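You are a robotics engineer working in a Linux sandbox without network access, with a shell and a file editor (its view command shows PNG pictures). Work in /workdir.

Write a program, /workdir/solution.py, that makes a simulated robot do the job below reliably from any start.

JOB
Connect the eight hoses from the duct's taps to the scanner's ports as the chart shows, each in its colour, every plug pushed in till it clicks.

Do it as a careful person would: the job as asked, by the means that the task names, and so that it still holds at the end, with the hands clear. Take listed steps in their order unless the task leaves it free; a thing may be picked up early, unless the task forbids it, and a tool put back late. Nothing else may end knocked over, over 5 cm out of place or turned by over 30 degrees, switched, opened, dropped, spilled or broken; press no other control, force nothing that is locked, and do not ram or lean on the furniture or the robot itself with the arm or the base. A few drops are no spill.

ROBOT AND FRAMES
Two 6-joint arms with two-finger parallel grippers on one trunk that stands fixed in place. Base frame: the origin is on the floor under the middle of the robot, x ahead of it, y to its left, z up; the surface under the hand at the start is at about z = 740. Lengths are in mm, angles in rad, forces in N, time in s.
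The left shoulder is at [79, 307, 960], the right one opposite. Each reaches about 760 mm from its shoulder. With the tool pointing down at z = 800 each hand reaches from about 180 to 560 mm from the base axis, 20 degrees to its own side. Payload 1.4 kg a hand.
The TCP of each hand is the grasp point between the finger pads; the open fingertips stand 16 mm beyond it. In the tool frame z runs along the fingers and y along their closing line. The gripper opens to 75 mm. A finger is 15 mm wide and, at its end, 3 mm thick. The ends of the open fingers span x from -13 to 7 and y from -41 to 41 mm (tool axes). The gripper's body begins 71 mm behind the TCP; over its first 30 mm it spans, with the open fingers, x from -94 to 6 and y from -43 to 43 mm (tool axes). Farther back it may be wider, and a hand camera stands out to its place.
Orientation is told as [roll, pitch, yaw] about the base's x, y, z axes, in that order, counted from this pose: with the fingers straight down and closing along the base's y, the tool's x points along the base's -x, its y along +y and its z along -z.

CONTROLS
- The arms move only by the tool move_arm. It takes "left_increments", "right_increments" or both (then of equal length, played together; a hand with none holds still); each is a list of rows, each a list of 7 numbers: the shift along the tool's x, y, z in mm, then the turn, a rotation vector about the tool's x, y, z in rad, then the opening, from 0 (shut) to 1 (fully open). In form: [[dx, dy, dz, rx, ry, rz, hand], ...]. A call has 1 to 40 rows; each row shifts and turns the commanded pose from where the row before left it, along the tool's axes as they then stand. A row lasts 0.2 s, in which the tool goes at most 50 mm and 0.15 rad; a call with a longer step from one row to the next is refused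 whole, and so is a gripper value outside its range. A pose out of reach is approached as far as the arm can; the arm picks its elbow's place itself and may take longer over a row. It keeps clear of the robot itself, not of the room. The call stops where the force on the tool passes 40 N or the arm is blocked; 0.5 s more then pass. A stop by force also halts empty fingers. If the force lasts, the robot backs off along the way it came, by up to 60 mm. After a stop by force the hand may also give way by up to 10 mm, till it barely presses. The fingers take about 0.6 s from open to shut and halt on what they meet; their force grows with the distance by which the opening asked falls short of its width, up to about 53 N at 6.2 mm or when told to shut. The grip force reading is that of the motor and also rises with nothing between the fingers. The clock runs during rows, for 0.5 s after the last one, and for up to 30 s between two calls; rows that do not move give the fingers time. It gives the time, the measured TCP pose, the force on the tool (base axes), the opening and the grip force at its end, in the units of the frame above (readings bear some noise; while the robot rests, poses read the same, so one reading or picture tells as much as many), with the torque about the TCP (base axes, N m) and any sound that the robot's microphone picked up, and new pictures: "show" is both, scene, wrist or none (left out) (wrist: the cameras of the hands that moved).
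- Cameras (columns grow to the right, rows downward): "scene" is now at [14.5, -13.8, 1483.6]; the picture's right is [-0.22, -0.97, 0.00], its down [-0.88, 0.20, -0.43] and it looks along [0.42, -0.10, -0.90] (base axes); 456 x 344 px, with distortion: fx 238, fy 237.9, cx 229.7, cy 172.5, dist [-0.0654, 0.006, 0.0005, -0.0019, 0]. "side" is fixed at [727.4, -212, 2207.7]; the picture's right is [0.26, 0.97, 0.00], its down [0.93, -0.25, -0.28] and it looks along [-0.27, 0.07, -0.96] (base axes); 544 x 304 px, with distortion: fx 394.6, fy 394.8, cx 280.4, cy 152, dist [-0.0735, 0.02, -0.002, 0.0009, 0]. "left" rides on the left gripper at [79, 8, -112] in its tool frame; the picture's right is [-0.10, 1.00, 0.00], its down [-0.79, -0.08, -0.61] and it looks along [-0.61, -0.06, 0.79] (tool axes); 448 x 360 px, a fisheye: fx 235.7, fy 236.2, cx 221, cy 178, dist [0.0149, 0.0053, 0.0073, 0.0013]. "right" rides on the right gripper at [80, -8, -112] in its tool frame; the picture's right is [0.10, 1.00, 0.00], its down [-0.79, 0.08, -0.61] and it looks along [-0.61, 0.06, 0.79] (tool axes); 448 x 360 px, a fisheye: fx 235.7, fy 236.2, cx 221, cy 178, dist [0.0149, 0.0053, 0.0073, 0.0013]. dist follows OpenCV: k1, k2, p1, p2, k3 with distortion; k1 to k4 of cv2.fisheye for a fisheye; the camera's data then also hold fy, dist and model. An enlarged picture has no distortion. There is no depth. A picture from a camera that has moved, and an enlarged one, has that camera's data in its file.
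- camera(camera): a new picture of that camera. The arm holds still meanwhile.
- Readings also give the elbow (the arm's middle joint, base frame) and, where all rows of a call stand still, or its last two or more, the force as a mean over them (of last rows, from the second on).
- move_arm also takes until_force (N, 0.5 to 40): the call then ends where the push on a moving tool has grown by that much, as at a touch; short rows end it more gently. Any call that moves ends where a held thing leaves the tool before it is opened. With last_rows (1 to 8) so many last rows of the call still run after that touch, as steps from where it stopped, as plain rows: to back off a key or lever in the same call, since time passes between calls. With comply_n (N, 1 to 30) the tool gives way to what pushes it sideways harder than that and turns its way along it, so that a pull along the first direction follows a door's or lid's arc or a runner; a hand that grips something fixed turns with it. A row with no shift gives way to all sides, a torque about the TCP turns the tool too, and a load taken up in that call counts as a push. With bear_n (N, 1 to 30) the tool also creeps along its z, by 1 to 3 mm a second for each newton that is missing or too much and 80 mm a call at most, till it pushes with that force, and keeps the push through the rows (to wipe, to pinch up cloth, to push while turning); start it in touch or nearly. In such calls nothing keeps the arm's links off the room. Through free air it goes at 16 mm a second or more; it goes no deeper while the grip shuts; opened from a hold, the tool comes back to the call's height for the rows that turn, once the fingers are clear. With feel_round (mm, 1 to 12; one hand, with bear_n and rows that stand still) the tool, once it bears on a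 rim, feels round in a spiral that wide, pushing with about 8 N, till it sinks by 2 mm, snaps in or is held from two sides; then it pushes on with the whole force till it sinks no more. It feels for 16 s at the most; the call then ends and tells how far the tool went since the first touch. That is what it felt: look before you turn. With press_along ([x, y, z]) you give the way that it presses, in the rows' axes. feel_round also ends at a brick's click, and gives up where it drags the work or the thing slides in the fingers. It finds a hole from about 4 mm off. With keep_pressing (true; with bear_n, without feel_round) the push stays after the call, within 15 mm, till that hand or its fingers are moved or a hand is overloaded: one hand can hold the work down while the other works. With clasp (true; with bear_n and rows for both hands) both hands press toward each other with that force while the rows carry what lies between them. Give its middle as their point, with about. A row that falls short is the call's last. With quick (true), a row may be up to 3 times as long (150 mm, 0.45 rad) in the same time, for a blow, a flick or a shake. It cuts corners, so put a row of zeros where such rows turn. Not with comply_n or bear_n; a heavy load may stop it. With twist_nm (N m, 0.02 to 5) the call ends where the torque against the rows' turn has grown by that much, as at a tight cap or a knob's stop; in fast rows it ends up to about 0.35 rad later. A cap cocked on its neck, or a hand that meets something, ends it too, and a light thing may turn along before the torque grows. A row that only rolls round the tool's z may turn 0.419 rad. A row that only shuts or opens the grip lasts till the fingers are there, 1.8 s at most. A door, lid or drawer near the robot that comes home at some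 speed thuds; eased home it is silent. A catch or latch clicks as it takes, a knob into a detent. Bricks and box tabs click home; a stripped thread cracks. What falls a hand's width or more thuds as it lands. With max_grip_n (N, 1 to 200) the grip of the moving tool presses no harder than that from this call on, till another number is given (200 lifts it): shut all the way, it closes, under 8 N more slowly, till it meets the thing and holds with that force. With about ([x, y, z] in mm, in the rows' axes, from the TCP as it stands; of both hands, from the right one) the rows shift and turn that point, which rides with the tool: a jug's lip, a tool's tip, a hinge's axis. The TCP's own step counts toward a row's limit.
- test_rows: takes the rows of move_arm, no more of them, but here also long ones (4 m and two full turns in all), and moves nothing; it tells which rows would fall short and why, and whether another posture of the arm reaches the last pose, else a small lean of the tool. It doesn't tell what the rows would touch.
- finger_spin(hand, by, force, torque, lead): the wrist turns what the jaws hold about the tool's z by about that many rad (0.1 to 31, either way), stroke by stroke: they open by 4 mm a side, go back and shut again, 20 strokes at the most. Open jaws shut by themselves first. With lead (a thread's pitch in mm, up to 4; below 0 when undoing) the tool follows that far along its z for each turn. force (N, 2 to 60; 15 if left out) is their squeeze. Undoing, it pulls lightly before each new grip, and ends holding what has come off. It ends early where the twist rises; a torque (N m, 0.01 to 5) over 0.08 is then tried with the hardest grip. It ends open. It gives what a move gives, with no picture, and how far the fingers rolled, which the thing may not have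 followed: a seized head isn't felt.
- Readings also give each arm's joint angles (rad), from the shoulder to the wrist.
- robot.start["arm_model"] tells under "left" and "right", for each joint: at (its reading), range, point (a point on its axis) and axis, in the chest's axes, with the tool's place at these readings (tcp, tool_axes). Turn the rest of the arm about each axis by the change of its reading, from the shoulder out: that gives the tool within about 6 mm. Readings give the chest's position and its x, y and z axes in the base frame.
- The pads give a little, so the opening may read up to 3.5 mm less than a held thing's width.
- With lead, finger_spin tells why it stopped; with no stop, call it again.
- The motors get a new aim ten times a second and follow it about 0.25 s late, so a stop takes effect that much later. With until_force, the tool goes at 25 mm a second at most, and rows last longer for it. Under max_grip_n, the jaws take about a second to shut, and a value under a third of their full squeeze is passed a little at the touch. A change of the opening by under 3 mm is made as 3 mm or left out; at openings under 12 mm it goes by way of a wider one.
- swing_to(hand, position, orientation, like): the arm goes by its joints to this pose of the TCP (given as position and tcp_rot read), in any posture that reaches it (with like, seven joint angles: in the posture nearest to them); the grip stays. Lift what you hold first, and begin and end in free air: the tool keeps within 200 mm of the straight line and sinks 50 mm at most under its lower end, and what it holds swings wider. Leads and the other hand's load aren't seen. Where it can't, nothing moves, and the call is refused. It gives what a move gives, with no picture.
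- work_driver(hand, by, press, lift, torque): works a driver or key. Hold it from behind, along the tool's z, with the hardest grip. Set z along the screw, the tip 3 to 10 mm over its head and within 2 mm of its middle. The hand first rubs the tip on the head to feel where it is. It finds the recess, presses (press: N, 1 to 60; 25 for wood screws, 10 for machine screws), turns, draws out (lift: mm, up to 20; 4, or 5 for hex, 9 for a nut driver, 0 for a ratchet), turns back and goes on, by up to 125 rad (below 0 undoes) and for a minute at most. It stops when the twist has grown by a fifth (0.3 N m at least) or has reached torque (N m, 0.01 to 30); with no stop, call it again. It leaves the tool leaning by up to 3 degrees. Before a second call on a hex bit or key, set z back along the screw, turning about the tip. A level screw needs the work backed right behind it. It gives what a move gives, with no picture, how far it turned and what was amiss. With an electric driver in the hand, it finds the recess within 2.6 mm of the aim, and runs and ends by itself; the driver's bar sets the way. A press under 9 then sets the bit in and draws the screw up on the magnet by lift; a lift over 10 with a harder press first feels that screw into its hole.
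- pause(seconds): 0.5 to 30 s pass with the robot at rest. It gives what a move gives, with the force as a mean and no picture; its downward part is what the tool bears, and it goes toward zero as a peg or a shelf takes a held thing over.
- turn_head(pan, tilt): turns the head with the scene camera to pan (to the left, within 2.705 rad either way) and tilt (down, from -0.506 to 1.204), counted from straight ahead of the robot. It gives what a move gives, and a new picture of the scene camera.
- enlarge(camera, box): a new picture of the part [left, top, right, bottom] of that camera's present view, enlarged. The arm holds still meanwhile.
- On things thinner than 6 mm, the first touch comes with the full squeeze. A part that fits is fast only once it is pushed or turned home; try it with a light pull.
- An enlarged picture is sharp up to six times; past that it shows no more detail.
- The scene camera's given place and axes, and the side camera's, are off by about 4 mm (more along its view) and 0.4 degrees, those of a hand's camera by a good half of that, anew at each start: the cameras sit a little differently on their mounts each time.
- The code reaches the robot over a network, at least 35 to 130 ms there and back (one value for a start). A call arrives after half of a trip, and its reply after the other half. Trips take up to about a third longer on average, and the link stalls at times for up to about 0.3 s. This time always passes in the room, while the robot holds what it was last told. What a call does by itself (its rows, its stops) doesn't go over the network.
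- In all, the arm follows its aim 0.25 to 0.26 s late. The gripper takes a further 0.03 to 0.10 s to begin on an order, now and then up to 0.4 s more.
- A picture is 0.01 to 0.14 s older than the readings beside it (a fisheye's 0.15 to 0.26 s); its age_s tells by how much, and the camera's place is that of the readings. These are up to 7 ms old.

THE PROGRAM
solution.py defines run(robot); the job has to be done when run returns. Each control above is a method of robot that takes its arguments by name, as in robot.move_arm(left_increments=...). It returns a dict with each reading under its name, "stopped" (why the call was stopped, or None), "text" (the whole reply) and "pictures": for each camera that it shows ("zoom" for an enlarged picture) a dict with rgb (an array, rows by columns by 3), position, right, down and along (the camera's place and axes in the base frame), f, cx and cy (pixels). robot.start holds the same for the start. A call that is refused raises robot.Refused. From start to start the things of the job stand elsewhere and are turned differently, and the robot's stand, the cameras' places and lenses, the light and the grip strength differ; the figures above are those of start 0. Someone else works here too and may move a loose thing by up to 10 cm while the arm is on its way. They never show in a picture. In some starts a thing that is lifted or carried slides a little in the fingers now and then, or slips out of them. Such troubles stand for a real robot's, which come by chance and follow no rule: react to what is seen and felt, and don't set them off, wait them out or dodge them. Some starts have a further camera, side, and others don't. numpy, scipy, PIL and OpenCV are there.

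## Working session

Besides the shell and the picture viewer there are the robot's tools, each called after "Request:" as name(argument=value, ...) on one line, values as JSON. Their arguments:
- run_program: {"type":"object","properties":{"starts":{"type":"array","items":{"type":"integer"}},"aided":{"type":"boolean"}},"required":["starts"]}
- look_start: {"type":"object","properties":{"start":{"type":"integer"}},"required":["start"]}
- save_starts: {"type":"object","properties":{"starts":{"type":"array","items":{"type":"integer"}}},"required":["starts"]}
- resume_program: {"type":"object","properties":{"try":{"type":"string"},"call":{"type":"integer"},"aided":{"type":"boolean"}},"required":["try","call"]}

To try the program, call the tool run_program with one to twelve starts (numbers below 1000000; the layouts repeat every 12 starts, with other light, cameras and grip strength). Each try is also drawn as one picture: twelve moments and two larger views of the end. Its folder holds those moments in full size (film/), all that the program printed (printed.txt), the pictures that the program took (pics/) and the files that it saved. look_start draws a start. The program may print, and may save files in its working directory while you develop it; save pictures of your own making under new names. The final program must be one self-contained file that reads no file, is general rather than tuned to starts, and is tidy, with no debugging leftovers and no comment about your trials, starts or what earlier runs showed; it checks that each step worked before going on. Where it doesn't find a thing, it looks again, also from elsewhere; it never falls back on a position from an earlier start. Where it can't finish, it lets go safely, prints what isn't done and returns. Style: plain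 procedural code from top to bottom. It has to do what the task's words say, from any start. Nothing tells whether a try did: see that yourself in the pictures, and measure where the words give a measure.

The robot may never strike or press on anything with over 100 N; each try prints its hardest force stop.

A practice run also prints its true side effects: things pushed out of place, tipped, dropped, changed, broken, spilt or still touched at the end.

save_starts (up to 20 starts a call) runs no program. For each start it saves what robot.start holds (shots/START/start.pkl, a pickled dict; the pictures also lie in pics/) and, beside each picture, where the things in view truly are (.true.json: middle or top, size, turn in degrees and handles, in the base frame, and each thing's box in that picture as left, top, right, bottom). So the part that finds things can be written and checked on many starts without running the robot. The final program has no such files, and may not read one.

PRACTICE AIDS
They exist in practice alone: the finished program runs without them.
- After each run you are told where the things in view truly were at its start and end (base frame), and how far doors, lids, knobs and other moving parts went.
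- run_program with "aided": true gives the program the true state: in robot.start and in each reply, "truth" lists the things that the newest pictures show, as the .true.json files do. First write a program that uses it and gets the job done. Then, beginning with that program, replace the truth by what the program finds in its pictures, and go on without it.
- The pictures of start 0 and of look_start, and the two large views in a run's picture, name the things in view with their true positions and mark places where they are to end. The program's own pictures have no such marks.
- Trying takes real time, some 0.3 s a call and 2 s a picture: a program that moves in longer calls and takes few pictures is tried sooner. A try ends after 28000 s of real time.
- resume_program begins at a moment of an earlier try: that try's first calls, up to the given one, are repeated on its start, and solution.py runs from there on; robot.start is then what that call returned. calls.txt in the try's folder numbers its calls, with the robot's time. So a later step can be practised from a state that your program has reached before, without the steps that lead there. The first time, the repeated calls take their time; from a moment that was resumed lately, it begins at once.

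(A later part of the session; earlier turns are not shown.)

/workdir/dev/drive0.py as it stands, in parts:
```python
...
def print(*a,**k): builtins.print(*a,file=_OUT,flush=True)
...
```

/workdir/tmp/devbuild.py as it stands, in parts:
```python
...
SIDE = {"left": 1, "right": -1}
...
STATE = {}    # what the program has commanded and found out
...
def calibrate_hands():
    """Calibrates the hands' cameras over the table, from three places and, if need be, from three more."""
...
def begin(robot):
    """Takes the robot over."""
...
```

```bash
cd /workdir && ls && ls src dev | head -120 && md5sum solution.py dev/final_v6.py && wc -l src/*.py
```

```text
dev
montage.py
pics
runs
shots
solution.py
src
start0
tmp
dev:
base0.py
build.py
cal.py
drive0.py
e1.py
e10.py
e11.py
e12.py
e13.py
e14.py
e15.py
e16.py
e17.py
e18.py
e19.py
e2.py
e20.py
e21.py
e22.py
e23.py
e24.py
e25.py
e26.py
e27.py
e28.py
e3.py
e30.py
e31.py
e32.py
e33.py
e34.py
e35.py
e36.py
e37.py
e38.py
e4.py
e40.py
e41.py
e5.py
e6.py
e7.py
e8.py
e9.py
ed.py
ent.py
ent2.py
far.py
final_v6.py
finds.py
hang.py
lag.py
lint.py
mk.sh
mot0.py
o1.py
o10.py
o11.py
o12.py
o13.py
o14.py
o15.py
o16.py
o17.py
o18.py
o19.py
o2.py
o20.py
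o21.py
o22.py
o23.py
o24.py
o3.py
o4.py
o5.py
o6.py
o7.py
o8.py
o9.py
off.py
picof.py
pin.py
pk.py
rig.npy
show.sh
src_v1
src_v2
src_v3
src_v4
src_v5
src_v6
sum.py
t1.py
t10.py
t11.py
t12.py
t2.py
t3.py
t4.py
t5.py
t6.py
t7.py
t8.py
t9.py
upgrade.py
views.py

src:
dev.py
p1_geom.py
p2_motion.py
p3_rig.py
p4_plugs.py
p5_plates.py
p6_grips.py
p7_table.py
p8_insert.py
p9_main.py
2cf70bde6fc77c4d935845f60c382220  solution.py
2cf70bde6fc77c4d935845f60c382220  dev/final_v6.py
   77 src/dev.py
  134 src/p1_geom.py
  332 src/p2_motion.py
  147 src/p3_rig.py
  197 src/p4_plugs.py
   73 src/p5_plates.py
  209 src/p6_grips.py
  343 src/p7_table.py
  341 src/p8_insert.py
  151 src/p9_main.py
 2004 total
```

```bash
cd /workdir && diff -ru dev/src_v6 src -x __pycache__ | head -400
```

```text
diff -ru -x __pycache__ dev/src_v6/dev.py src/dev.py
--- dev/src_v6/dev.py	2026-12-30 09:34:10.748301468 +0000
+++ src/dev.py	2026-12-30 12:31:14.778750886 +0000
@@ -71,3 +71,7 @@
     for row in 2 * STATE["chart"]:
         if row not in STATE["done"]: connect(*row)
     put_away(); dev_end(); print(len(STATE["done"]), "done", sorted(STATE["clicked"]))
+def dev_tip(hand, side, bright, cell, score):
+    im = np.dstack([bright] * 3).astype(np.uint8).copy(); poly = np.array([[45, 15], [53, 17], [62, 57], [61, 70], [3, 70], [39, 18]])
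+    cv2.polylines(im, [((poly + cell[::-1]) * 16).astype(np.int32)], False, (0, 255, 0), 1, cv2.LINE_8, 4); cv2.putText(im, '%s %.2f' % (hand[0], score), (2, 12), 0, 0.45, (255, 0, 255), 1)
+    dev_image('tip%s%d' % (hand[0], side[1] > 0), im)
diff -ru -x __pycache__ dev/src_v6/p2_motion.py src/p2_motion.py
--- dev/src_v6/p2_motion.py	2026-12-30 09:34:10.748258548 +0000
+++ src/p2_motion.py	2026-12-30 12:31:31.832478650 +0000
@@ -226,6 +226,9 @@
 
 # ---------------------------------------------------------------- taking pictures
 
+OPEN_TIP = np.array([5.0, 39.5, 16.0])    # the corner of an open finger, in the tool's frame
+
+
 def turn_head(pan, tilt):
     STATE["head"] = call("turn_head", pan=float(pan), tilt=float(tilt))["pictures"]["scene"]
     return balanced("scene", STATE["head"])
@@ -267,35 +270,52 @@
     STATE["gains"][camera] = STATE["gains"][camera] / np.clip(grey, 0.8, 1.2).astype(np.float32)
 
 
-def calibrate(hand):
-    """Finds where a hand's camera truly sits from its view of the open fingertips against the table."""
-    tool, tip = pose(hand), np.array([5.0, 39.5, 16.0])
-    pic = close_up(hand, placed(tool, [tip, tip * (1, -1, 1)]), 19)
-    note_cast(hand, pic)
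+def mount_error(hand, views):
+    """How far a hand's camera sits off its given place, from its views (tool pose, picture) of the open fingertips.
+
+    At each point the lightest view counts, so that a dark thing behind a finger in one of them does no harm.
+    None if the fingertips don't show.
+    """
     wedge = np.ones((70, 70), np.float32)
     cv2.fillPoly(wedge, [np.array([[45, 15], [53, 17], [62, 57], [61, 70], [3, 70], [39, 18]])], 0)
-    window = tip + grid((-15, 15, -15, 15), 0.2, 0)[..., :2] @ [[-0.82, 0, -0.57], [0, -1, 0]] + (-4, 2, -3)
-    across, sums = [], []
+    window = OPEN_TIP + grid((-15, 15, -15, 15), 0.2, 0)[..., :2] @ [[-0.82, 0, -0.57], [0, -1, 0]] + (-4, 2, -3)
+    eye, across, sums = STATE["mount"][hand][1], [], []
     for side in ((1, 1, 1), (1, -1, 1)):
-        bright = sample(pic["rgb"].max(axis=2), project(pic, placed(tool, window * side)))
+        bright = np.max([sample(pic["rgb"].max(axis=2), project(pic, placed(tool, window * side)))
+                         for tool, pic in views], axis=0)
         dark = np.percentile(bright[bright > 0], 12)
         cell, score = peak(cv2.matchTemplate(np.clip(bright, dark, 1.5 * dark + 20), blur(wedge, 1.5),
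                                              cv2.TM_CCOEFF_NORMED))
-        if score < 0.6:
-            return False
-        seen = placed(tool, sample(window, (cell[::-1] + (45, 15))[None, None])[0, 0] * side)
-        ray = tool[1].T @ unit(seen - pic["position"])
+        dev_tip(hand, side, bright, cell, score)  # DEV
+        if score < 0.55:
+            return None
+        ray = unit(sample(window, (cell[::-1] + (45, 15))[None, None])[0, 0] * side - eye)
         across.append(np.eye(3) - np.outer(ray, ray))
-        sums.append(across[-1] @ (tip * side))
-    error = np.linalg.solve(sum(across), sum(sums)) - STATE["mount"][hand][1]
-    log("mount", hand, error, STATE["gains"][hand])  # DEV
-    if np.linalg.norm(error) < 10:
-        STATE["mount error"][hand] = error
-    return np.linalg.norm(error) < 10
+        sums.append(across[-1] @ (OPEN_TIP * side))
+    return np.linalg.solve(sum(across), sum(sums)) - eye
+
+
+def calibrate_hands():
+    """Calibrates the hands' cameras over the table, from three places and, if need be, from three more."""
+    views = {hand: [] for hand in SIDE}
+    for places in (((340, 430), (300, 480), (290, 400)), ((370, 500), (250, 540), (380, 380))):
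+        for x, y in places:
+            move({hand: in_line(hand, (x, y * SIDE[hand], 950), 0) for hand in SIDE})
+            for hand in SIDE:
+                tips = placed(pose(hand), [OPEN_TIP, OPEN_TIP * (1, -1, 1)])
+                views[hand].append((pose(hand), close_up(hand, tips, 19)))
+        errors = {hand: mount_error(hand, views[hand]) for hand in SIDE}
+        if all(error is not None for error in errors.values()):
+            break
+    for hand, error in errors.items():
+        note_cast(hand, views[hand][0][1])
+        if error is not None:
+            STATE["mount error"][hand] = error
+        log("mount", hand, error, STATE["gains"][hand])  # DEV
 
 
 def begin(robot):
-    """Takes the robot over and calibrates its cameras."""
+    """Takes the robot over."""
     LINK.update(robot=robot, readings=robot.start)
     STATE.update({"aim": {}, "sag": {}, "opening": {}, "mount": {}, "mount error": {}, "held": {},
                   "gains": {camera: np.ones(3, np.float32) for camera in ("scene", *SIDE)},
@@ -310,8 +330,3 @@
         STATE["opening"][hand] = 1.0
         STATE["mount"][hand] = (pic, axes.T @ (pic["position"] - position), axes.T @ camera_axes(pic))
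         STATE["mount error"][hand] = np.zeros(3)
-    hands = list(SIDE)
-    for x, y in ((340, 430), (300, 480), (380, 400)):
-        if hands:
-            move({hand: in_line(hand, (x, y * SIDE[hand], 950), 0) for hand in hands})
-        hands = [hand for hand in hands if not calibrate(hand)]
diff -ru -x __pycache__ dev/src_v6/p7_table.py src/p7_table.py
--- dev/src_v6/p7_table.py	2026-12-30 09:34:10.748349138 +0000
+++ src/p7_table.py	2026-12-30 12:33:30.659473287 +0000
@@ -204,7 +204,7 @@
         from_plug = min([abs(np.linalg.norm(plug - middle) - 85) / 35 + angle_between(plug - middle, way) / 20
                          for plug in plugs] + [4])
         cost = 3 * crowding + from_plug + 2 * failures_near(middle)
-        for back, skew, tilt in itertools.product((0, 180), (0, -15, 15, -30, 30), (10, -10, 25, 38, 46)):
+        for back, skew, tilt in itertools.product((0, 180), (0, -15, 15, -30, 30, -45, 45), (10, -10, 25, 38, 46)):
             heading = bearing + turned + back + skew
             choices.append((cost + (skew / 25)**2 + abs(tilt - 10) / 30, middle, heading, tilt, way))
     best = None
diff -ru -x __pycache__ dev/src_v6/p8_insert.py src/p8_insert.py
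--- dev/src_v6/p8_insert.py	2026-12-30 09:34:10.748404438 +0000
+++ src/p8_insert.py	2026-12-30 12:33:30.660521667 +0000
@@ -153,8 +153,11 @@
     return None
 
 
-def slide_in(hand, hole, beyond):
-    """Sets the tip down and slides it forward under a light load till it drops or is beyond mm past the hole."""
+def slide_in(hand, hole, aside, beyond, steer):
+    """Sets the tip down and slides it forward under a light load till it drops or is beyond mm past the hole.
+
+    With steer, the wrist keeps the tip aside mm left of the hole's line against a hose that pushes the hand off.
+    """
     (_, _, height), rates = landing(hand, hole)
     forward = planar_steps(hand)[0]
     load = pushing(hand, joints(hand), -2 * hole[1][:, 2])
@@ -162,10 +165,12 @@
     start[1] = joints(hand)[1] + STATE["sag"][hand][1] + FRICTION[1] - height / rates[2, 1]
     play({hand: [start, start, start + 0.6 * load, start + load]})
     for way in np.arange(2, 19, 1.5):
-        ahead, _, height = landing(hand, hole)[0]
+        ahead, left, height = landing(hand, hole)[0]
         log("   slide", way, landing(hand, hole)[0].round(1))  # DEV
         if height < -3.2 or ahead > beyond:
             break
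+        if steer and abs(aside - left) > 0.9:
+            start[4] += np.clip(aside - left, -1.8, 1.8) / rates[1, 4]
         play({hand: [start + load + forward * way]})
     rest = joints(hand) + STATE["sag"][hand]
     play({hand: [rest + share * load for share in (1.5, 2.5, 2.5, 1.2, 1.2)]})
@@ -180,7 +185,7 @@
 def enter(hand, name, colour):
     """Puts the held plug's pin into a hole as far as it slides freely; returns the hole's frame."""
     sag = STATE["sag"][hand]
-    for short, aside, beyond in ENTRIES:
+    for tries, (short, aside, beyond) in enumerate(ENTRIES):
         inspect(hand, colour)
         if grip_fault(hand) > 1.15:
             raise Trouble("the plug has shifted in the fingers")
@@ -192,7 +197,7 @@
         hole = line_up(hand, name, colour, best_heading(hand, name, hole[0]), hole, short, aside)
         if hole is not None:
             dev_try(hand, name, hole)  # DEV
-            slide_in(hand, hole, beyond)
+            slide_in(hand, hole, aside, beyond, steer=tries > 0)
             hole = watch_hole(hand, name, colour, hole)
             log("ENTER", hand, name, aside, hole and depth_in(hand, hole), hole and is_in(hand, hole))  # DEV
         if hole is not None and is_in(hand, hole):
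diff -ru -x __pycache__ dev/src_v6/p9_main.py src/p9_main.py
--- dev/src_v6/p9_main.py	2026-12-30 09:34:10.748368208 +0000
+++ src/p9_main.py	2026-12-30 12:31:14.778750886 +0000
@@ -137,6 +137,7 @@
     try:
         if dev_restore(robot): return dev_rest()  # DEV
         begin(robot)
+        calibrate_hands()
         park(*SIDE)
         STATE["chart"] = sorted(study_rig(), key=lambda row: (row[2] != "red", abs(TAPS[row[0]][1])))
         for row in 2 * STATE["chart"]:
```

```bash
cd /workdir && cat src/p8_insert.py
```

```text
# ---------------------------------------------------------------- pushing plugs home

# Ways to enter a hole: how far short and left of it the tip is set down, and how far beyond it the tip may slide.
ENTRIES = ((0, 0, 2), (1.5, 0, 4), (1, 1.2, 3), (1, -1.2, 3), (4, 0, 6), (2, 2.2, 4), (2, -2.2, 4))


def plug_tip(hand):
    return placed(held_plug(hand), TIP)


def upright(hand, heading, tip, normal=UP):
    """The tool pose that puts the held plug's tip at this place, its pin against normal and the hand toward heading."""
    held = STATE["held"][hand]
    axes = plug_axes(-normal, level(heading)) @ plug_axes(held[1][:, 0], SIGHT).T
    return tip - axes @ placed(held, TIP), axes


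def expected_hole(hand, name):
    """Where a hand will find a hole by its own readings, which differ from the head camera's."""
    place, axes = hole_frame(name)
    return place + STATE["hole offset"][hand], axes


def pushing(hand, q, force):
    """How far the commands have to lead these joint angles for the held plug's tip to push with this force (N)."""
    tip = placed(arm_pose(hand, q), placed(STATE["held"][hand], TIP))
    return jacobian(hand, q, tip).T @ force / 1000 / STIFFNESS


def pressing(hand, q, normal, force):
    """The lead that presses the pin into its hole with this force; None if there is no room for it.

    The push slants forward, and outward if need be, as the command of the soft arm has to stay clear of the robot.
    """
    forward = arm_pose(hand, q)[1][:, 2] * (1, 1, 0)
    for extra in (0, 0.06, 0.12, 0.18):
        lead = pushing(hand, q, force * ((0.37 + 0.75 * extra) * forward + 0.7 * extra * level(0) - normal))
        if all(reaches(hand, *arm_pose(hand, q + share * lead), 0.02) for share in (0.5, 1)):
            return lead
    return None


def best_heading(hand, name, place):
    """The heading (degrees) nearest to the arm's own in which a hand stays clear of the hoses and has room to press."""
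    inward = -SIDE[hand]
    wanted = inward * arm_bearing(hand, place)
    if name in TAPS:
        hoses = [(tap, port) for tap, port, _ in STATE["chart"] if -inward * (TAPS[name] - TAPS[tap])[1] >= 0]
        beyond = max(-inward * (0.45 * TAPS[tap] + 0.55 * PORTS[port] - TAPS[name])[1] for tap, port in hoses)
        wanted = max(wanted, np.degrees(np.arctan2(beyond + 72, 92)))
    else:
        wanted = np.clip(wanted, 10, 42)
    for force, widest in ((34, 80 if name in TAPS else 50), (15, 80), (0, 80)):
        for heading in sorted(range(0, widest + 1, 2), key=lambda heading: abs(heading - wanted)):
            low, high = (upright(hand, inward * heading, place + UP * height) for height in (-8, 60))
            if (reaches(hand, *low) and reaches(hand, *high)
                    and pressing(hand, arm_joints(hand, *low), UP, force) is not None):
                return inward * heading
    raise Trouble(f"hole {name} is out of reach")


def hover(hand, name, height):
    """The pose with the held plug's tip at this height over a hole, or as near to that as the arm reaches."""
    place = expected_hole(hand, name)[0]
    return within_reach(hand, *upright(hand, best_heading(hand, name, place), place + UP * height))


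def find_hole(hand, name):
    """The frame of a hole as the camera of the hand above it sees it; None if it doesn't show.

    Little is printed near the outermost ports, so there the plate's edges are matched too.
    """
    expected, plug, rim = expected_hole(hand, name), held_plug(hand), 6 if name in "18" else 0
    pic = close_up(hand, expected[0], 85)
    fits = [fit_hole(pic, name, frame, plug, [8, 8, 8, 5, 5, 5], (2.5, 1.2), rim)
            for frame in search_hole(pic, name, expected, rim)[:3]]
    hole, score = fit_hole(pic, name, max(fits, key=lambda fit: fit[1])[0], plug, [1, 1, 1, 0.3, 0.3, 0.3], (1.2,))
    dev_hole("find", hand, name, pic, hole, score)  # DEV
    if score < 0.76 or np.degrees(np.linalg.norm(turn_vector(hole[1] @ expected[1].T))) > 11:
        return None
    STATE["hole offset"][hand] = hole[0] - hole_frame(name)[0]
    return hole


def watch_hole(hand, name, colour, hole):
    """Measures anew how the plug sits in the fingers and where the hole is; None if the hole doesn't show.

    From low down the plate's distance can't be judged, so there it is taken from the arm's readings.
    """
    pic = close_up(hand, [hole[0], placed(held_plug(hand), -0.4 * TIP)], 30)
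    inspect(hand, colour, pic)
    spread = [3, 3, 2, 1, 1, 1] if (pic["position"] - hole[0]) @ hole[1][:, 2] > 42 else [3, 3, 0.01, 0.4, 0.4, 0.1]
    seen, score = fit_hole(pic, name, hole, held_plug(hand), spread, (2.5, 1.2, 0.6))
    dev_hole("watch", hand, name, pic, seen, score)  # DEV
    return seen if score > 0.55 else None


def landing(hand, hole):
    """How far ahead and left of the hole the tip lands if the shoulder lowers it, and its height over the plate.

    Also gives how each of the three changes with the joints (mm per rad).
    """
    q, tip, normal = joints(hand), plug_tip(hand), hole[1][:, 2]
    left = level(np.degrees(q[0]) + 90)
    rates = jacobian(hand, q, tip)
    ahead = unit(np.cross(left, normal))
    ways = np.array([ahead - normal * (ahead @ rates[:, 1]) / (normal @ rates[:, 1]), np.cross(normal, ahead), normal])
    return ways @ (tip - hole[0]), ways @ rates


def depth_in(hand, hole):
    """How deep the pin is in the hole, from where the camera's line of sight to the hole passes the pin."""
    eye, (middle, axes) = hand_camera(hand)["position"], held_plug(hand)
    return TIP[0] - np.linalg.lstsq(np.column_stack([axes[:, 0], eye - hole[0]]), eye - middle, rcond=None)[0][0]


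def nudge(hand, joint, change):
    """Turns one joint a little while the others stay where their friction holds them."""
    before, way = joints(hand), np.eye(6)[joint] * np.sign(change)
    aim = np.where(way, before + change + STATE["sag"][hand] + way * FRICTION, STATE["aim"][hand])
    play({hand: [aim, aim]})
    note_sag(hand, before, way)
    log("  nudge", joint, round(1000 * change, 1), "got", np.round(1000 * (joints(hand) - before), 1))  # DEV


def planar_steps(hand):
    """The joint steps that take the tip 1 mm forward, 1 mm down, or pitch the hand about it by 1 degree."""
    q = joints(hand)
    rates = jacobian(hand, q, plug_tip(hand))[:, 1:4]
    steps = np.linalg.inv([level(np.degrees(q[0])) @ rates, -rates[2], np.degrees([1, 1, 1])]).T
    return np.pad(steps, ((0, 0), (1, 2)))


def line_up(hand, name, colour, heading, hole, short, aside):
    """Brings the tip just over the plate, about so many mm short and left of the hole; None if it fails."""
    for tries in range(12):
        (ahead, left, height), rates = landing(hand, hole)
        normal = hole[1][:, 2]
        lean = angle_between(held_plug(hand)[1][:, 0], -normal)
        if tries > 4 and height > 12:
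            raise Trouble("the hand is held back")
        if not (tries and -4.5 < ahead + short < 1.5 and abs(left) < 5 and 2.5 < height < 10 and lean < 2.5):
            goal = hole[0] + normal * (6.5 if tries else 20) - short * level(np.degrees(joints(hand)[0]))
            carry({hand: upright(hand, heading, goal, normal)}, 60)
        elif abs(left - aside) > 0.6 + 0.07 * tries:
            nudge(hand, 4, (aside - left) / rates[1, 4])
        else:
            return hole
        hole = watch_hole(hand, name, colour, hole)
        if hole is None:
            break
    return None


def slide_in(hand, hole, aside, beyond, steer):
    """Sets the tip down and slides it forward under a light load till it drops or is beyond mm past the hole.

    With steer, the wrist keeps the tip aside mm left of the hole's line against a hose that pushes the hand off.
    """
    (_, _, height), rates = landing(hand, hole)
    forward = planar_steps(hand)[0]
    load = pushing(hand, joints(hand), -2 * hole[1][:, 2])
    start = STATE["aim"][hand].copy()
    start[1] = joints(hand)[1] + STATE["sag"][hand][1] + FRICTION[1] - height / rates[2, 1]
    play({hand: [start, start, start + 0.6 * load, start + load]})
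    for way in np.arange(2, 19, 1.5):
        ahead, left, height = landing(hand, hole)[0]
        log("   slide", way, landing(hand, hole)[0].round(1))  # DEV
        if height < -3.2 or ahead > beyond:
            break
        if steer and abs(aside - left) > 0.9:
            start[4] += np.clip(aside - left, -1.8, 1.8) / rates[1, 4]
        play({hand: [start + load + forward * way]})
    rest = joints(hand) + STATE["sag"][hand]
    play({hand: [rest + share * load for share in (1.5, 2.5, 2.5, 1.2, 1.2)]})


def is_in(hand, hole):
    """Whether the pin is in the hole's mouth at least."""
    _, left, height = landing(hand, hole)[0]
    return depth_in(hand, hole) > 2.3 and height < -1.8 and abs(left) < 3


def enter(hand, name, colour):
    """Puts the held plug's pin into a hole as far as it slides freely; returns the hole's frame."""
    sag = STATE["sag"][hand]
    for tries, (short, aside, beyond) in enumerate(ENTRIES):
        inspect(hand, colour)
        if grip_fault(hand) > 1.15:
            raise Trouble("the plug has shifted in the fingers")
        hole = find_hole(hand, name)
        if hole is None:
            log("NOTE hole not found")  # DEV
            carry({hand: hover(hand, name, 40 + 10 * short)}, 60)
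            continue
        hole = line_up(hand, name, colour, best_heading(hand, name, hole[0]), hole, short, aside)
        if hole is not None:
            dev_try(hand, name, hole)  # DEV
            slide_in(hand, hole, aside, beyond, steer=tries > 0)
            hole = watch_hole(hand, name, colour, hole)
            log("ENTER", hand, name, aside, hole and depth_in(hand, hole), hole and is_in(hand, hole))  # DEV
        if hole is not None and is_in(hand, hole):
            return hole
        STATE["sag"][hand] = sag
        carry({hand: rise(hand, pose(hand)[0][2] + 50)}, 60)
    raise Trouble(f"the pin does not find hole {name}")


def press(hand, name, normal, force):
    """Pushes the pin along its hole, rocking it a little, with as much of this force (N) as there is room for.

    Notes a click. Returns False if the other arm was in the way.
    """
    rest = joints(hand) + STATE["sag"][hand]
    for force in range(force, 0, -2):
        lead = pressing(hand, rest, normal, force)
        if lead is not None:
            rock = 2.5 * planar_steps(hand)[2]
            leads = [lead / 2, lead, lead + rock, lead - rock, lead + rock, lead - rock, lead / 2, lead / 30, lead / 30]
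            log("  press", force)  # DEV
            text = play({hand: [np.clip(rest + lead, LOW, HIGH) for lead in leads]}, quick=True)["text"]
            if "snap" in text:
                STATE["clicked"].add(name)
                log("SEAT", hand, name, "%d%s" % (force, "s" * int(grip_lean(hand) < 42)))  # DEV
            return "other arm" not in text
    return True


def start_in(hand, name, colour, hole):
    """Pushes an entered pin through the hole's seal, entering anew if it stood on the rim; returns the hole's frame."""
    for tries in range(3):
        if tries:
            carry({hand: rise(hand, pose(hand)[0][2] + 50)}, 60)
            hole = enter(hand, name, colour)
        for force in (14, 20):
            press(hand, name, hole[1][:, 2], force)
            hole = watch_hole(hand, name, colour, hole) or hole
            log("SEAL", hand, name, force, depth_in(hand, hole))  # DEV
            if name in STATE["clicked"] or depth_in(hand, hole) > 5.5:
                return hole
            if depth_in(hand, hole) < 2.3:
                break
    raise Trouble(f"the pin does not go into hole {name}")


def pull_out(hand):
    """Draws a pin that is not yet home straight out of its hole."""
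    rest, height = joints(hand) + STATE["sag"][hand], plug_tip(hand)[2]
    for force in (6, 10, 14, 18, 24, 30):
        lead = pushing(hand, rest, -force * held_plug(hand)[1][:, 0])
        play({hand: [np.clip(rest + lead, LOW, HIGH)]}, quick=True)
        log("  pull", force, plug_tip(hand)[2] - height)  # DEV
        if plug_tip(hand)[2] > height + 12:
            return


def relax(hand, opening):
    """Opens the fingers (mm), with the arm pushing no longer."""
    STATE["held"].pop(hand, None)
    STATE["opening"][hand] = opening / 75
    play({hand: [joints(hand) + STATE["sag"][hand]] * 3})
    STATE["aim"][hand] = joints(hand) + STATE["sag"][hand]


def grip_anew(hand, colour, plug):
    """Opens the fingers and takes a plug that stands in its hole in the proper grip."""
    relax(hand, opening=29)
    facing, correction = pose(hand)[1][:, 2] * (1, 1, 0), np.zeros(3)
    for _ in range(5):
        axes = plug_axes(plug[1][:, 0], facing) @ plug_axes(PIN_WAY, SIGHT).T
        position = plug[0] - axes @ AIR_GRIP
        touch_down(hand, (position + correction, axes))
        correction = np.clip(correction + 0.6 * (position - pose(hand)[0]), -8, 8)
        pic = close_up(hand, placed(plug, [0.7 * TIP, -0.8 * TIP]), 14)
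        plug, misfit = fit_plug(coloured(pic, colour, plug[0]), [plug], [5, 5, 3, 0.1, 1, 1])
        plug = sharpened(pic, plug)
        dev_plug("standing", hand, pic, plug, misfit, 0)  # DEV
        off = abs(pose(hand)[1].T @ (plug[0] - pose(hand)[0]) - AIR_GRIP)
        if misfit > 0.4 or (off < (2.5, 4, 2.5)).all():
            break
    if misfit > 0.4 or (off > (4.5, 7, 4.5)).any() or not close_on(hand, plug):
        raise Trouble("the fingers do not get round the plug in its hole")
    inspect(hand, colour)


def steepen(hand, colour):
    """Tilts the hand up about a plug that stands in its hole, holding it lightly, so that the wrist can push harder."""
    (position, axes), (middle, held_axes) = pose(hand), STATE["held"][hand]
    for angle in np.radians(np.arange(grip_lean(hand) - 33, 5, -3)):
        tilted = axes @ turn([0, angle, 0])
        goal = position + (axes - tilted) @ middle - 2 * UP, tilted
        if reaches(hand, *goal, 0.15):
            play({hand: [STATE["aim"][hand]] * 4}, max_grip_n=4)
            log("  light", reading(hand, "grasp_force"), reading(hand, "grip_width"), np.degrees(angle))  # DEV
            touch_down(hand, goal)
            play({hand: [STATE["aim"][hand]] * 4}, max_grip_n=200)
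            log("NOTE tilted %.0f" % np.degrees(turn_vector(axes.T @ pose(hand)[1])[1]), reading(hand, "grasp_force"), (pose(hand)[0] - goal[0]).round(1))  # DEV
            STATE["held"][hand] = middle, turn([0, -angle, 0]) @ held_axes
            inspect(hand, colour)
            return


def seat(hand, name, colour, hole, give_way=False):
    """Pushes a plug that stands in its hole harder and harder till it clicks; returns the hole's frame.

    With give_way it stops as soon as the other arm is in the way.
    """
    depth, normal = 7.5, hole[1][:, 2]
    for tries, force in enumerate((28, 34, 40, 38, 44, 50, 38, 44, 50, 44, 50, 50)):
        if name in STATE["clicked"]:
            break
        try:
            if not holds(hand) or tries in (6, 9) or tries and grip_fault(hand, min(grip_lean(hand), 53)) > 1.3:
                axes = plug_axes(-normal, pose(hand)[1][:, 2])
                grip_anew(hand, colour, (hole[0] - axes @ (TIP - (depth, 0, 0)), axes))
            if tries > 2 or pressing(hand, joints(hand) + STATE["sag"][hand], normal, force) is None:
                steepen(hand, colour)
            hole = placed(held_plug(hand), TIP - (depth, 0, 0)), hole[1]
            if not press(hand, name, normal, force) and give_way:
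                break
            seen = watch_hole(hand, name, colour, hole) if name not in STATE["clicked"] else None
            if seen is not None:
                hole, depth = seen, depth_in(hand, seen)
                log("  depth", depth)  # DEV
                if depth > 12.1:
                    STATE["clicked"].add(name)
                    log("NOTE no click heard")  # DEV
        except Trouble as trouble:
            log("TROUBLE", trouble)  # DEV
            print(f"hole {name}: {trouble}")
            let_go(hand)
    return hole


def let_go(hand):
    """Opens the fingers round their plug and draws them back."""
    relax(hand, opening=26)
    position, axes = pose(hand)
    ways = [UP * 20 - back * axes @ SIGHT for back in (36, 24, 12)]
    move({hand: shifted(hand, next((way for way in ways if reaches(hand, position + way, axes, 0.02)), UP * 20))}, 100)
```

```bash
cd /workdir && cat src/p9_main.py; cat dev/e40.py; cat dev/e41.py; cat dev/build.py; cat src/dev.py
```

```text
# ---------------------------------------------------------------- the job

ATTEMPTS = 11         # for one hose, before the next one has its turn
TIME_LIMIT = 9000.0   # s, after which nothing new is begun


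def side_by_side(near):
    """Carries both plugs, pins down, to in front of the robot; the near hand's is the farther out.

    If the upper hand of a handover points ahead or outward, both first turn inward, which parts their wrists.
    """
    for _ in range(3):
        if any(pose(hand)[0][2] > SHOWING_HEIGHT - 40 and SIDE[hand] * pose(hand)[1][1, 2] > -0.25 for hand in SIDE):
            move({hand: (pose(hand)[0], turn(-0.45 * SIDE[hand] * UP) @ pose(hand)[1]) for hand in SIDE})
    carry({hand: upright(hand, -50 * SIDE[hand], np.array([430 if hand == near else 370, 95 * SIDE[hand], 1020]))
           for hand in SIDE})


def secure(near, colour):
    """Gets both plugs of one hose into the two hands, each in a grip that can push it home."""
    for _ in range(9):
        holding = [hand for hand in SIDE if holds(hand)]
        if not holding:
            pick_up(near, colour)
        elif len(holding) == 1:
            if not take_hanging(OTHER[holding[0]], colour):
                log("NOTE no handover")  # DEV
                recover(near, keep=False)
        else:
            side_by_side(near)
            for hand in SIDE:
                inspect(hand, colour)
            worst = max(SIDE, key=grip_fault)
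            log("faults", [round(grip_fault(hand), 2) for hand in SIDE])  # DEV
            if grip_fault(worst) <= 1:
                return
            hand_back(worst)
    raise Trouble("the plugs do not sit well in the fingers")


def start_both(near, holes, colour):
    """Puts both plugs of a hose into their holes so far that they stand by themselves; returns the holes' frames.

    Both pins are entered before either is pushed, so that a failure is easily undone.
    """
    secure(near, colour)
    dev_checkpoint()  # DEV
    for heights in ((130, 170), (55, 55)):
        carry({hand: hover(hand, name, height) for (hand, name), height in zip(holes.items(), heights)})
    frames = {hand: enter(hand, name, colour) for hand, name in holes.items()}
    for hand, name in holes.items():
        frames[hand] = start_in(hand, name, colour, frames[hand])
        STATE["in seal"].append(hand)
    STATE["in seal"].clear()
    return frames


def recover(near, keep):
    """After a failed step: frees the hands, except that one which holds a plug may keep it.

    Of two, the one that has held longer lets go, since the hose may have caught on it.
    """
    holding = [hand for hand in reversed(list(STATE["held"])) if holds(hand)]
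    while STATE["in seal"]:
        if STATE["in seal"][-1] in holding:
            pull_out(STATE["in seal"][-1])
        STATE["in seal"].pop()
    aloft = holding or [hand for hand in (near, OTHER[near]) if grips(hand) and pose(hand)[0][2] > TABLE + 45][:1]
    for hand in SIDE:
        if hand not in aloft and STATE["opening"][hand] == 0:
            relax(hand, opening=40)
    move({hand: rise(hand, 1040 if aloft else 900) for hand in SIDE}, 100)
    for hand in aloft:
        settle(hand)
    if len(aloft) == 2:
        aloft.sort(key=lambda hand: max(grip_fault(hand), 0.9))
        try:
            side_by_side(near)
            hand_back(aloft[1])
        except Trouble:
            if all([holds(hand) for hand in SIDE]):
                let_go(min(SIDE, key=lambda hand: pose(hand)[0][2]))
            raise
    if aloft:
        park(OTHER[aloft[0]])
        if not (holding and keep):
            lay_down(aloft[0])


def push_both(near, holes, colour, frames):
    """Pushes both plugs home, the tap's first unless the other arm hinders it, and takes each hand out of the way."""
    frames[near] = seat(near, holes[near], colour, frames[near], give_way=True)
    first = near if holes[near] in STATE["clicked"] else OTHER[near]
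    for hand in (first, OTHER[first]):
        seat(hand, holes[hand], colour, frames[hand])
        let_go(hand)
        move({hand: rise(hand, 980)})
        if hand == first:
            move({hand: shifted(hand, 150 * level(90 * SIDE[hand]))})


def connect(tap, port, colour):
    """Tries to connect one hose, beginning anew when a step fails; ends with both hands free."""
    near = "left" if TAPS[tap][1] > 0 else "right"
    holes = {near: tap, OTHER[near]: port}
    for attempt in range(ATTEMPTS + 3):
        giving_up = attempt >= ATTEMPTS or LINK["readings"]["t"] > TIME_LIMIT
        try:
            if attempt or any(map(grips, SIDE)):
                recover(near, keep=attempt % 3 and not giving_up)
            if giving_up:
                return
            log("======", (tap, port, colour)); dev_checkpoint()  # DEV
            frames = start_both(near, holes, colour)
        except Trouble as trouble:
            log("TROUBLE", trouble)  # DEV
            print(f"{colour} hose from {tap} to {port}: {trouble}")
        else:
            STATE["done"].append((tap, port, colour))
            push_both(near, holes, colour, frames)
            return


def put_away():
    """Lets go of whatever is still held and takes the hands clear."""
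    for hand in SIDE:
        try:
            if STATE["opening"][hand] == 0:
                let_go(hand)
            park(hand)
        except Trouble as trouble:
            print(f"{hand} hand: {trouble}")


def run(robot):
    try:
        if dev_restore(robot): return dev_rest()  # DEV
        begin(robot)
        calibrate_hands()
        park(*SIDE)
        STATE["chart"] = sorted(study_rig(), key=lambda row: (row[2] != "red", abs(TAPS[row[0]][1])))
        for row in 2 * STATE["chart"]:
            if row not in STATE["done"]:
                connect(*row)
    except Trouble as trouble:
        print(f"Stopped: {trouble}")
    put_away()
    dev_end()  # DEV
    missing = [name for name in HOLES if name not in STATE["clicked"]]
    print(f"Not done: no plug has clicked into {', '.join(missing)}" if missing else "All eight hoses are connected.")
def run(robot):
    begin(robot)
    park(*SIDE)
    STATE["chart"] = sorted(study_rig(), key=lambda row: (row[2] != "red", abs(TAPS[row[0]][1])))
    dev_checkpoint()
    for k in range(3):
        try:
            pick_up("right", "blue")
            if holds("right"): log("GOT", grip_fault("right")); lay_down("right")
        except Trouble as trouble:
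            log("TROUBLE", trouble); recover("right", False)
def run(robot):
    dev_restore(robot)
    holes={"left":"B","right":"1"}
    for heights in ((130, 170), (55, 55)):
        carry({hand: hover(hand, name, height) for (hand, name), height in zip(holes.items(), heights)})
    enter("left","B","red")
    for k in range(4):
        try: enter("right","1","red")
        except Trouble as t: log("TROUBLE",t)
        carry({"right": rise("right", pose("right")[0][2] + 50)}, 60)
"""build.py [-final] [-v] [-r RUN CALL] last_part.py"""
import sys, glob, base64, re
a=sys.argv[1:]; final='-final' in a
parts=sorted(glob.glob('/workdir/src/p[0-9]_*.py'))
extra=[x for x in a if x.endswith('.py')]
src='\n'.join(open(p).read().rstrip('\n')+'\n' for p in parts)
if final:
    src='\n'.join(l for l in src.split('\n') if not l.rstrip().endswith('# DEV'))
    src=re.sub(r'\n{4,}','\n\n\n',src)
else:
    src+='\n'+open('/workdir/src/dev.py').read()
    if '-v' in a: src+='VERBOSE = True\n'
    if '-r' in a:
        i=a.index('-r'); b=open('/workdir/runs/%s/state_%04d.bin'%(a[i+1],int(a[i+2])),'rb').read()
        src+='RESUME = (%d, %r)\n'%(int(a[i+2]),base64.b64encode(b))
    for e in extra: src+='\n'+open(e).read()
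compile(src,'solution.py','exec')
open('/workdir/solution.py','w').write(src); print(len(src.split('\n')),'lines')
import pickle, time, base64, zlib
np.set_printoptions(precision=2, suppress=True, linewidth=200)
_OUT = open("out.txt", "w"); _LOG = []; _N = [0]
def log(*a):
    print('%4d %6.1f' % (_N[0], LINK["readings"]["t"]), *[round(float(x), 3) if isinstance(x, (float, np.floating)) else x for x in a], file=_OUT, flush=True)
def dev_call(c, kw, r):
    _N[0] += 1
    extra = [l for l in r['text'].split('\n') if not l.startswith(('t:', 'left_', 'right_', 'chest', 'head', 'left joints', 'right joints', 'stops so far'))]
    if c not in ('enlarge', 'camera', 'turn_head') and extra: log('  !!', c, str(extra)[:260])
    if 'truth' in r: LINK['truth'] = r['truth']
def dev_move(h, goal):
    p, R = pose(h); e = p - goal[0]
    if VERBOSE > 1 or np.linalg.norm(e) > 9: log('  move', h[0], np.round(goal[0]), 'err', e.round(1), np.degrees(turn_vector(R @ goal[1].T)).round(1), 'sag', np.round(1000 * STATE['sag'][h]).astype(int), 'F', reading(h, 'force'))
def dev_keep(name, *data):
    pickle.dump(data, open('%s_%04d.pkl' % (name, _N[0]), 'wb'))
def dev_image(name, im):
    cv2.imwrite('%04d_%s.jpg' % (_N[0], name), np.ascontiguousarray(np.clip(im, 0, 255).astype(np.uint8)[..., ::-1]))
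def dev_checkpoint():
    open('state_%04d.bin' % _N[0], 'wb').write(zlib.compress(pickle.dumps(STATE))); log('checkpoint')
def dev_restore(robot):
    if RESUME is None: return False
    LINK.update(robot=robot, readings=robot.start); STATE.update(pickle.loads(zlib.decompress(base64.b64decode(RESUME[1])))); _N[0] = RESUME[0]
    for k, v in {'free spot': {h: (420, 60) for h in SIDE}, 'in seal': [], 'clicked': set()}.items(): STATE.setdefault(k, v)
    return True
def true_plugs():
    out = []
    for t in LINK.get('truth', []):
        if 'plug' in t['name']:
            a, b = np.radians(t['yaw'] + 90), np.radians(t['tilt']); d = np.array([np.cos(a) * np.sin(b), np.sin(a) * np.sin(b), -np.cos(b)])
            out.append((np.array(t['centre'], float) - 2.75 * d, d))
    return out
VERBOSE = False
RESUME = None
def dev_plug(kind, hand, pic, plug, misfit, quality):
    p, R = pose(hand); a = R.T @ plug[1][:, 0]; m = R.T @ (plug[0] - p); z = plug[1].T @ R[:, 1]
    txt = 'pin %.1f y %.1f dep %.1f th %.1f side %.1f roll %.0f mis %.2f q %.2f' % (m @ PIN_WAY, m[1], m @ SIGHT, np.degrees(np.arctan2(a[0], a[2])), np.degrees(a[1]), (np.degrees(np.arctan2(z[2], z[1])) + 30) % 60 - 30, misfit, quality)
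    log(kind, hand[0], plug[0].round(0), txt, 'w', reading(hand, 'grip_width')); dev_image(kind, overlay(pic, [plug], text='%d %s' % (_N[0], kind)))
def dev_choices(hand, pic, choices):
    best = {}
    for c in sorted(choices, key=lambda c: c[0]): best.setdefault(id(c[1]), c)
    log('choices', ' '.join('(%.0f %.0f b%.0f s%d o%d: %.1f)' % (*c[1][0][:2], np.degrees(np.arctan2(c[1][1][1, 0], c[1][1][0, 0])) % 360, c[2], c[3], c[0]) for c in best.values())); dev_image('table', overlay(pic, [c[1] for c in best.values()])[::-1, ::-1])
def dev_pinch(view, middle, heading, tilt, cost):
    im = overlay(view); u = project(view, [middle + 16 * level(heading + 90), middle - 16 * level(heading + 90), middle, middle + 25 * level(heading)]).astype(int)
    cv2.line(im, tuple(u[0]), tuple(u[1]), (0, 160, 0), 2); cv2.line(im, tuple(u[2]), tuple(u[3]), (0, 0, 0), 1)
    log('hose at', middle.round(), heading, tilt, cost); dev_image('table', im[::-1, ::-1])
def overlay(pic, plugs=(), hole=None, name=None, text=''):
    im = np.clip(pic['rgb'], 0, 255).astype(np.uint8); im = np.ascontiguousarray((255 * (im / 255.) ** 0.7).astype(np.uint8))
    for pl in plugs:
        for part in (BODY, COLLAR, PIN, CONE):
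            u = project(pic, placed(pl, part)).astype(np.float32)
            cv2.polylines(im, [np.clip(cv2.convexHull(u) * 16, -1e6, 1e6).astype(np.int32)], True, (0, 255, 0), 1, cv2.LINE_8, 4)
    if hole is not None:
        for n in PLATES[plate_of(name)][0]:
            u = project(pic, placed(hole, prism([(0, 4.1)], 16)[:, [1, 2, 0]] + HOLES[n] - HOLES[name]))
            if abs(u).max() < 2000: cv2.polylines(im, [(u * 16).astype(np.int32)], True, (255, 255, 0), 1, cv2.LINE_8, 4)
    cv2.putText(im, text, (4, im.shape[0] - 6), 0, 0.6, (255, 0, 255), 2)
    return im
def dev_hole(kind, hand, name, pic, hole, score):
    (a, l, h), _ = landing(hand, hole); e = hole_frame(name); v = unit((hole[0] - pic['position']) * (1, 1, 0)); d = plug_tip(hand) - hole[0]
    pin = hole[1].T @ held_plug(hand)[1][:, 0]; m = STATE['held'][hand]
    log(kind, hand[0], name, 's %.2f' % score, 'ahead %.1f left %.1f h %.1f' % (a, l, h), 'view %.1f %.1f' % (d @ v, d @ np.cross(UP, v)), 'lean %.1f' % np.degrees(np.arccos(-pin[2])),
        *(('off', (hole[0] - e[0]).round(1), np.degrees(turn_vector(hole[1] @ e[1].T)).round(1)) if kind == 'find' else ('held', placed(m, TIP).round(1))))
    if VERBOSE: dev_keep(kind, {**pic, 'rgb': np.clip(pic['rgb'], 0, 255).astype(np.uint8)}, held_plug(hand), hole, name, hand)
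    dev_image(kind, overlay(pic, [held_plug(hand)], hole, name, '%d %s %s' % (_N[0], kind, name)))
def dev_try(hand, name, hole):
    (a, l, h), _ = landing(hand, hole); v = unit((hole[0] - hand_camera(hand)['position']) * (1, 1, 0)); b = np.degrees(joints(hand)[0])
    STATE['try'] = 'ahead %.1f left %.1f h %.1f skew %.0f cam %.0f' % (a, l, h, np.degrees(np.arctan2(v[1], v[0])) - b, (hand_camera(hand)['position'] - hole[0])[2]); log('TRY', hand[0], name, STATE['try'])
def dev_end():
    turn_head(0, 0.95); dev_image("end", overlay(close_up("scene", placed(STATE["frame"]["scanner"], np.r_[SCANNER, DUCT]), 20)))
def dev_rest():
    for row in 2 * STATE["chart"]:
        if row not in STATE["done"]: connect(*row)
    put_away(); dev_end(); print(len(STATE["done"]), "done", sorted(STATE["clicked"]))
def dev_tip(hand, side, bright, cell, score):
    im = np.dstack([bright] * 3).astype(np.uint8).copy(); poly = np.array([[45, 15], [53, 17], [62, 57], [61, 70], [3, 70], [39, 18]])
    cv2.polylines(im, [((poly + cell[::-1]) * 16).astype(np.int32)], False, (0, 255, 0), 1, cv2.LINE_8, 4); cv2.putText(im, '%s %.2f' % (hand[0], score), (2, 12), 0, 0.45, (255, 0, 255), 1)
    dev_image('tip%s%d' % (hand[0], side[1] > 0), im)
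```

```bash
cd /workdir && cat > dev/e42.py <<'EOF'
def run(robot):
    begin(robot)
    calibrate_hands()
    print({h: STATE["mount error"][h].round(1) for h in SIDE})
EOF
python3 dev/build.py dev/e42.py; ls runs | tail -40; grep -h " mount " runs/05[0-9]_start6*/out.txt runs/05[0-9]_start7*/out.txt runs/061*/out.txt | head -0; for d in runs/05[0-9]_start6* runs/05[0-9]_start7* runs/061*; do echo $d $(grep " mount " $d/out.txt 2>/dev/null | sed 's/.*mount//' | sed 's/\] \[.*/]/' | tr '\n' ' '); done
```

```text
2018 lines
054_start50
054_start51
054_start52
054_start53
054_start54
054_start55
054_start56
054_start57
054_start58
054_start59
055_start53
056_start49
057_start49
058_start59
059_start60
059_start61
059_start62
059_start63
059_start64
059_start65
059_start66
059_start67
059_start68
059_start69
059_start70
059_start71
060_start72
060_start73
060_start74
060_start75
060_start76
060_start77
060_start78
060_start79
060_start80
060_start81
060_start82
060_start83
061_start77
062_start62
runs/059_start60 left [-1.58 3.29 0.7 ] right [-3.74 1.43 5.57]
runs/059_start61 left [-4.49 1.72 2.85] right [-0.07 -0.91 -0.04]
runs/059_start62 left [-1.47 -2.62 4.54] right [ 0.81 -4.36 1.07]
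runs/059_start63 left [-4.31 1.76 2.58] right [ 0.69 -1.87 0.81]
runs/059_start64 left [0.24 1.06 1.49] right [-2.95 -0.56 2.95]
runs/059_start65 left [ 0.74 1.21 -2.73] right [-4.96 -3.42 10.98] right [-2.56 -1.17 0.85]
runs/059_start66 left [-3.38 -0.19 1.92] right [-1.3 -0.9 5.34]
runs/059_start67 left [0.87 0.76 0.02] right [-5.16 2.47 0.66]
runs/059_start68 left [ 2.37 2.06 -0.88] right [-2.63 -0.2 1.33]
runs/059_start69 left [-2.18 2.63 3.11] right [ 0.39 0.54 -0.66]
runs/059_start70 left [-3.78 -1.38 5.92] right [-1.95 1.28 -0.99]
runs/059_start71 left [0.61 0.85 1.82] right [-4.3 1.96 4.32]
runs/061_start77 left [ 0.63 0.56 -1.25] right [-1.3 -1.13 8.72]
```

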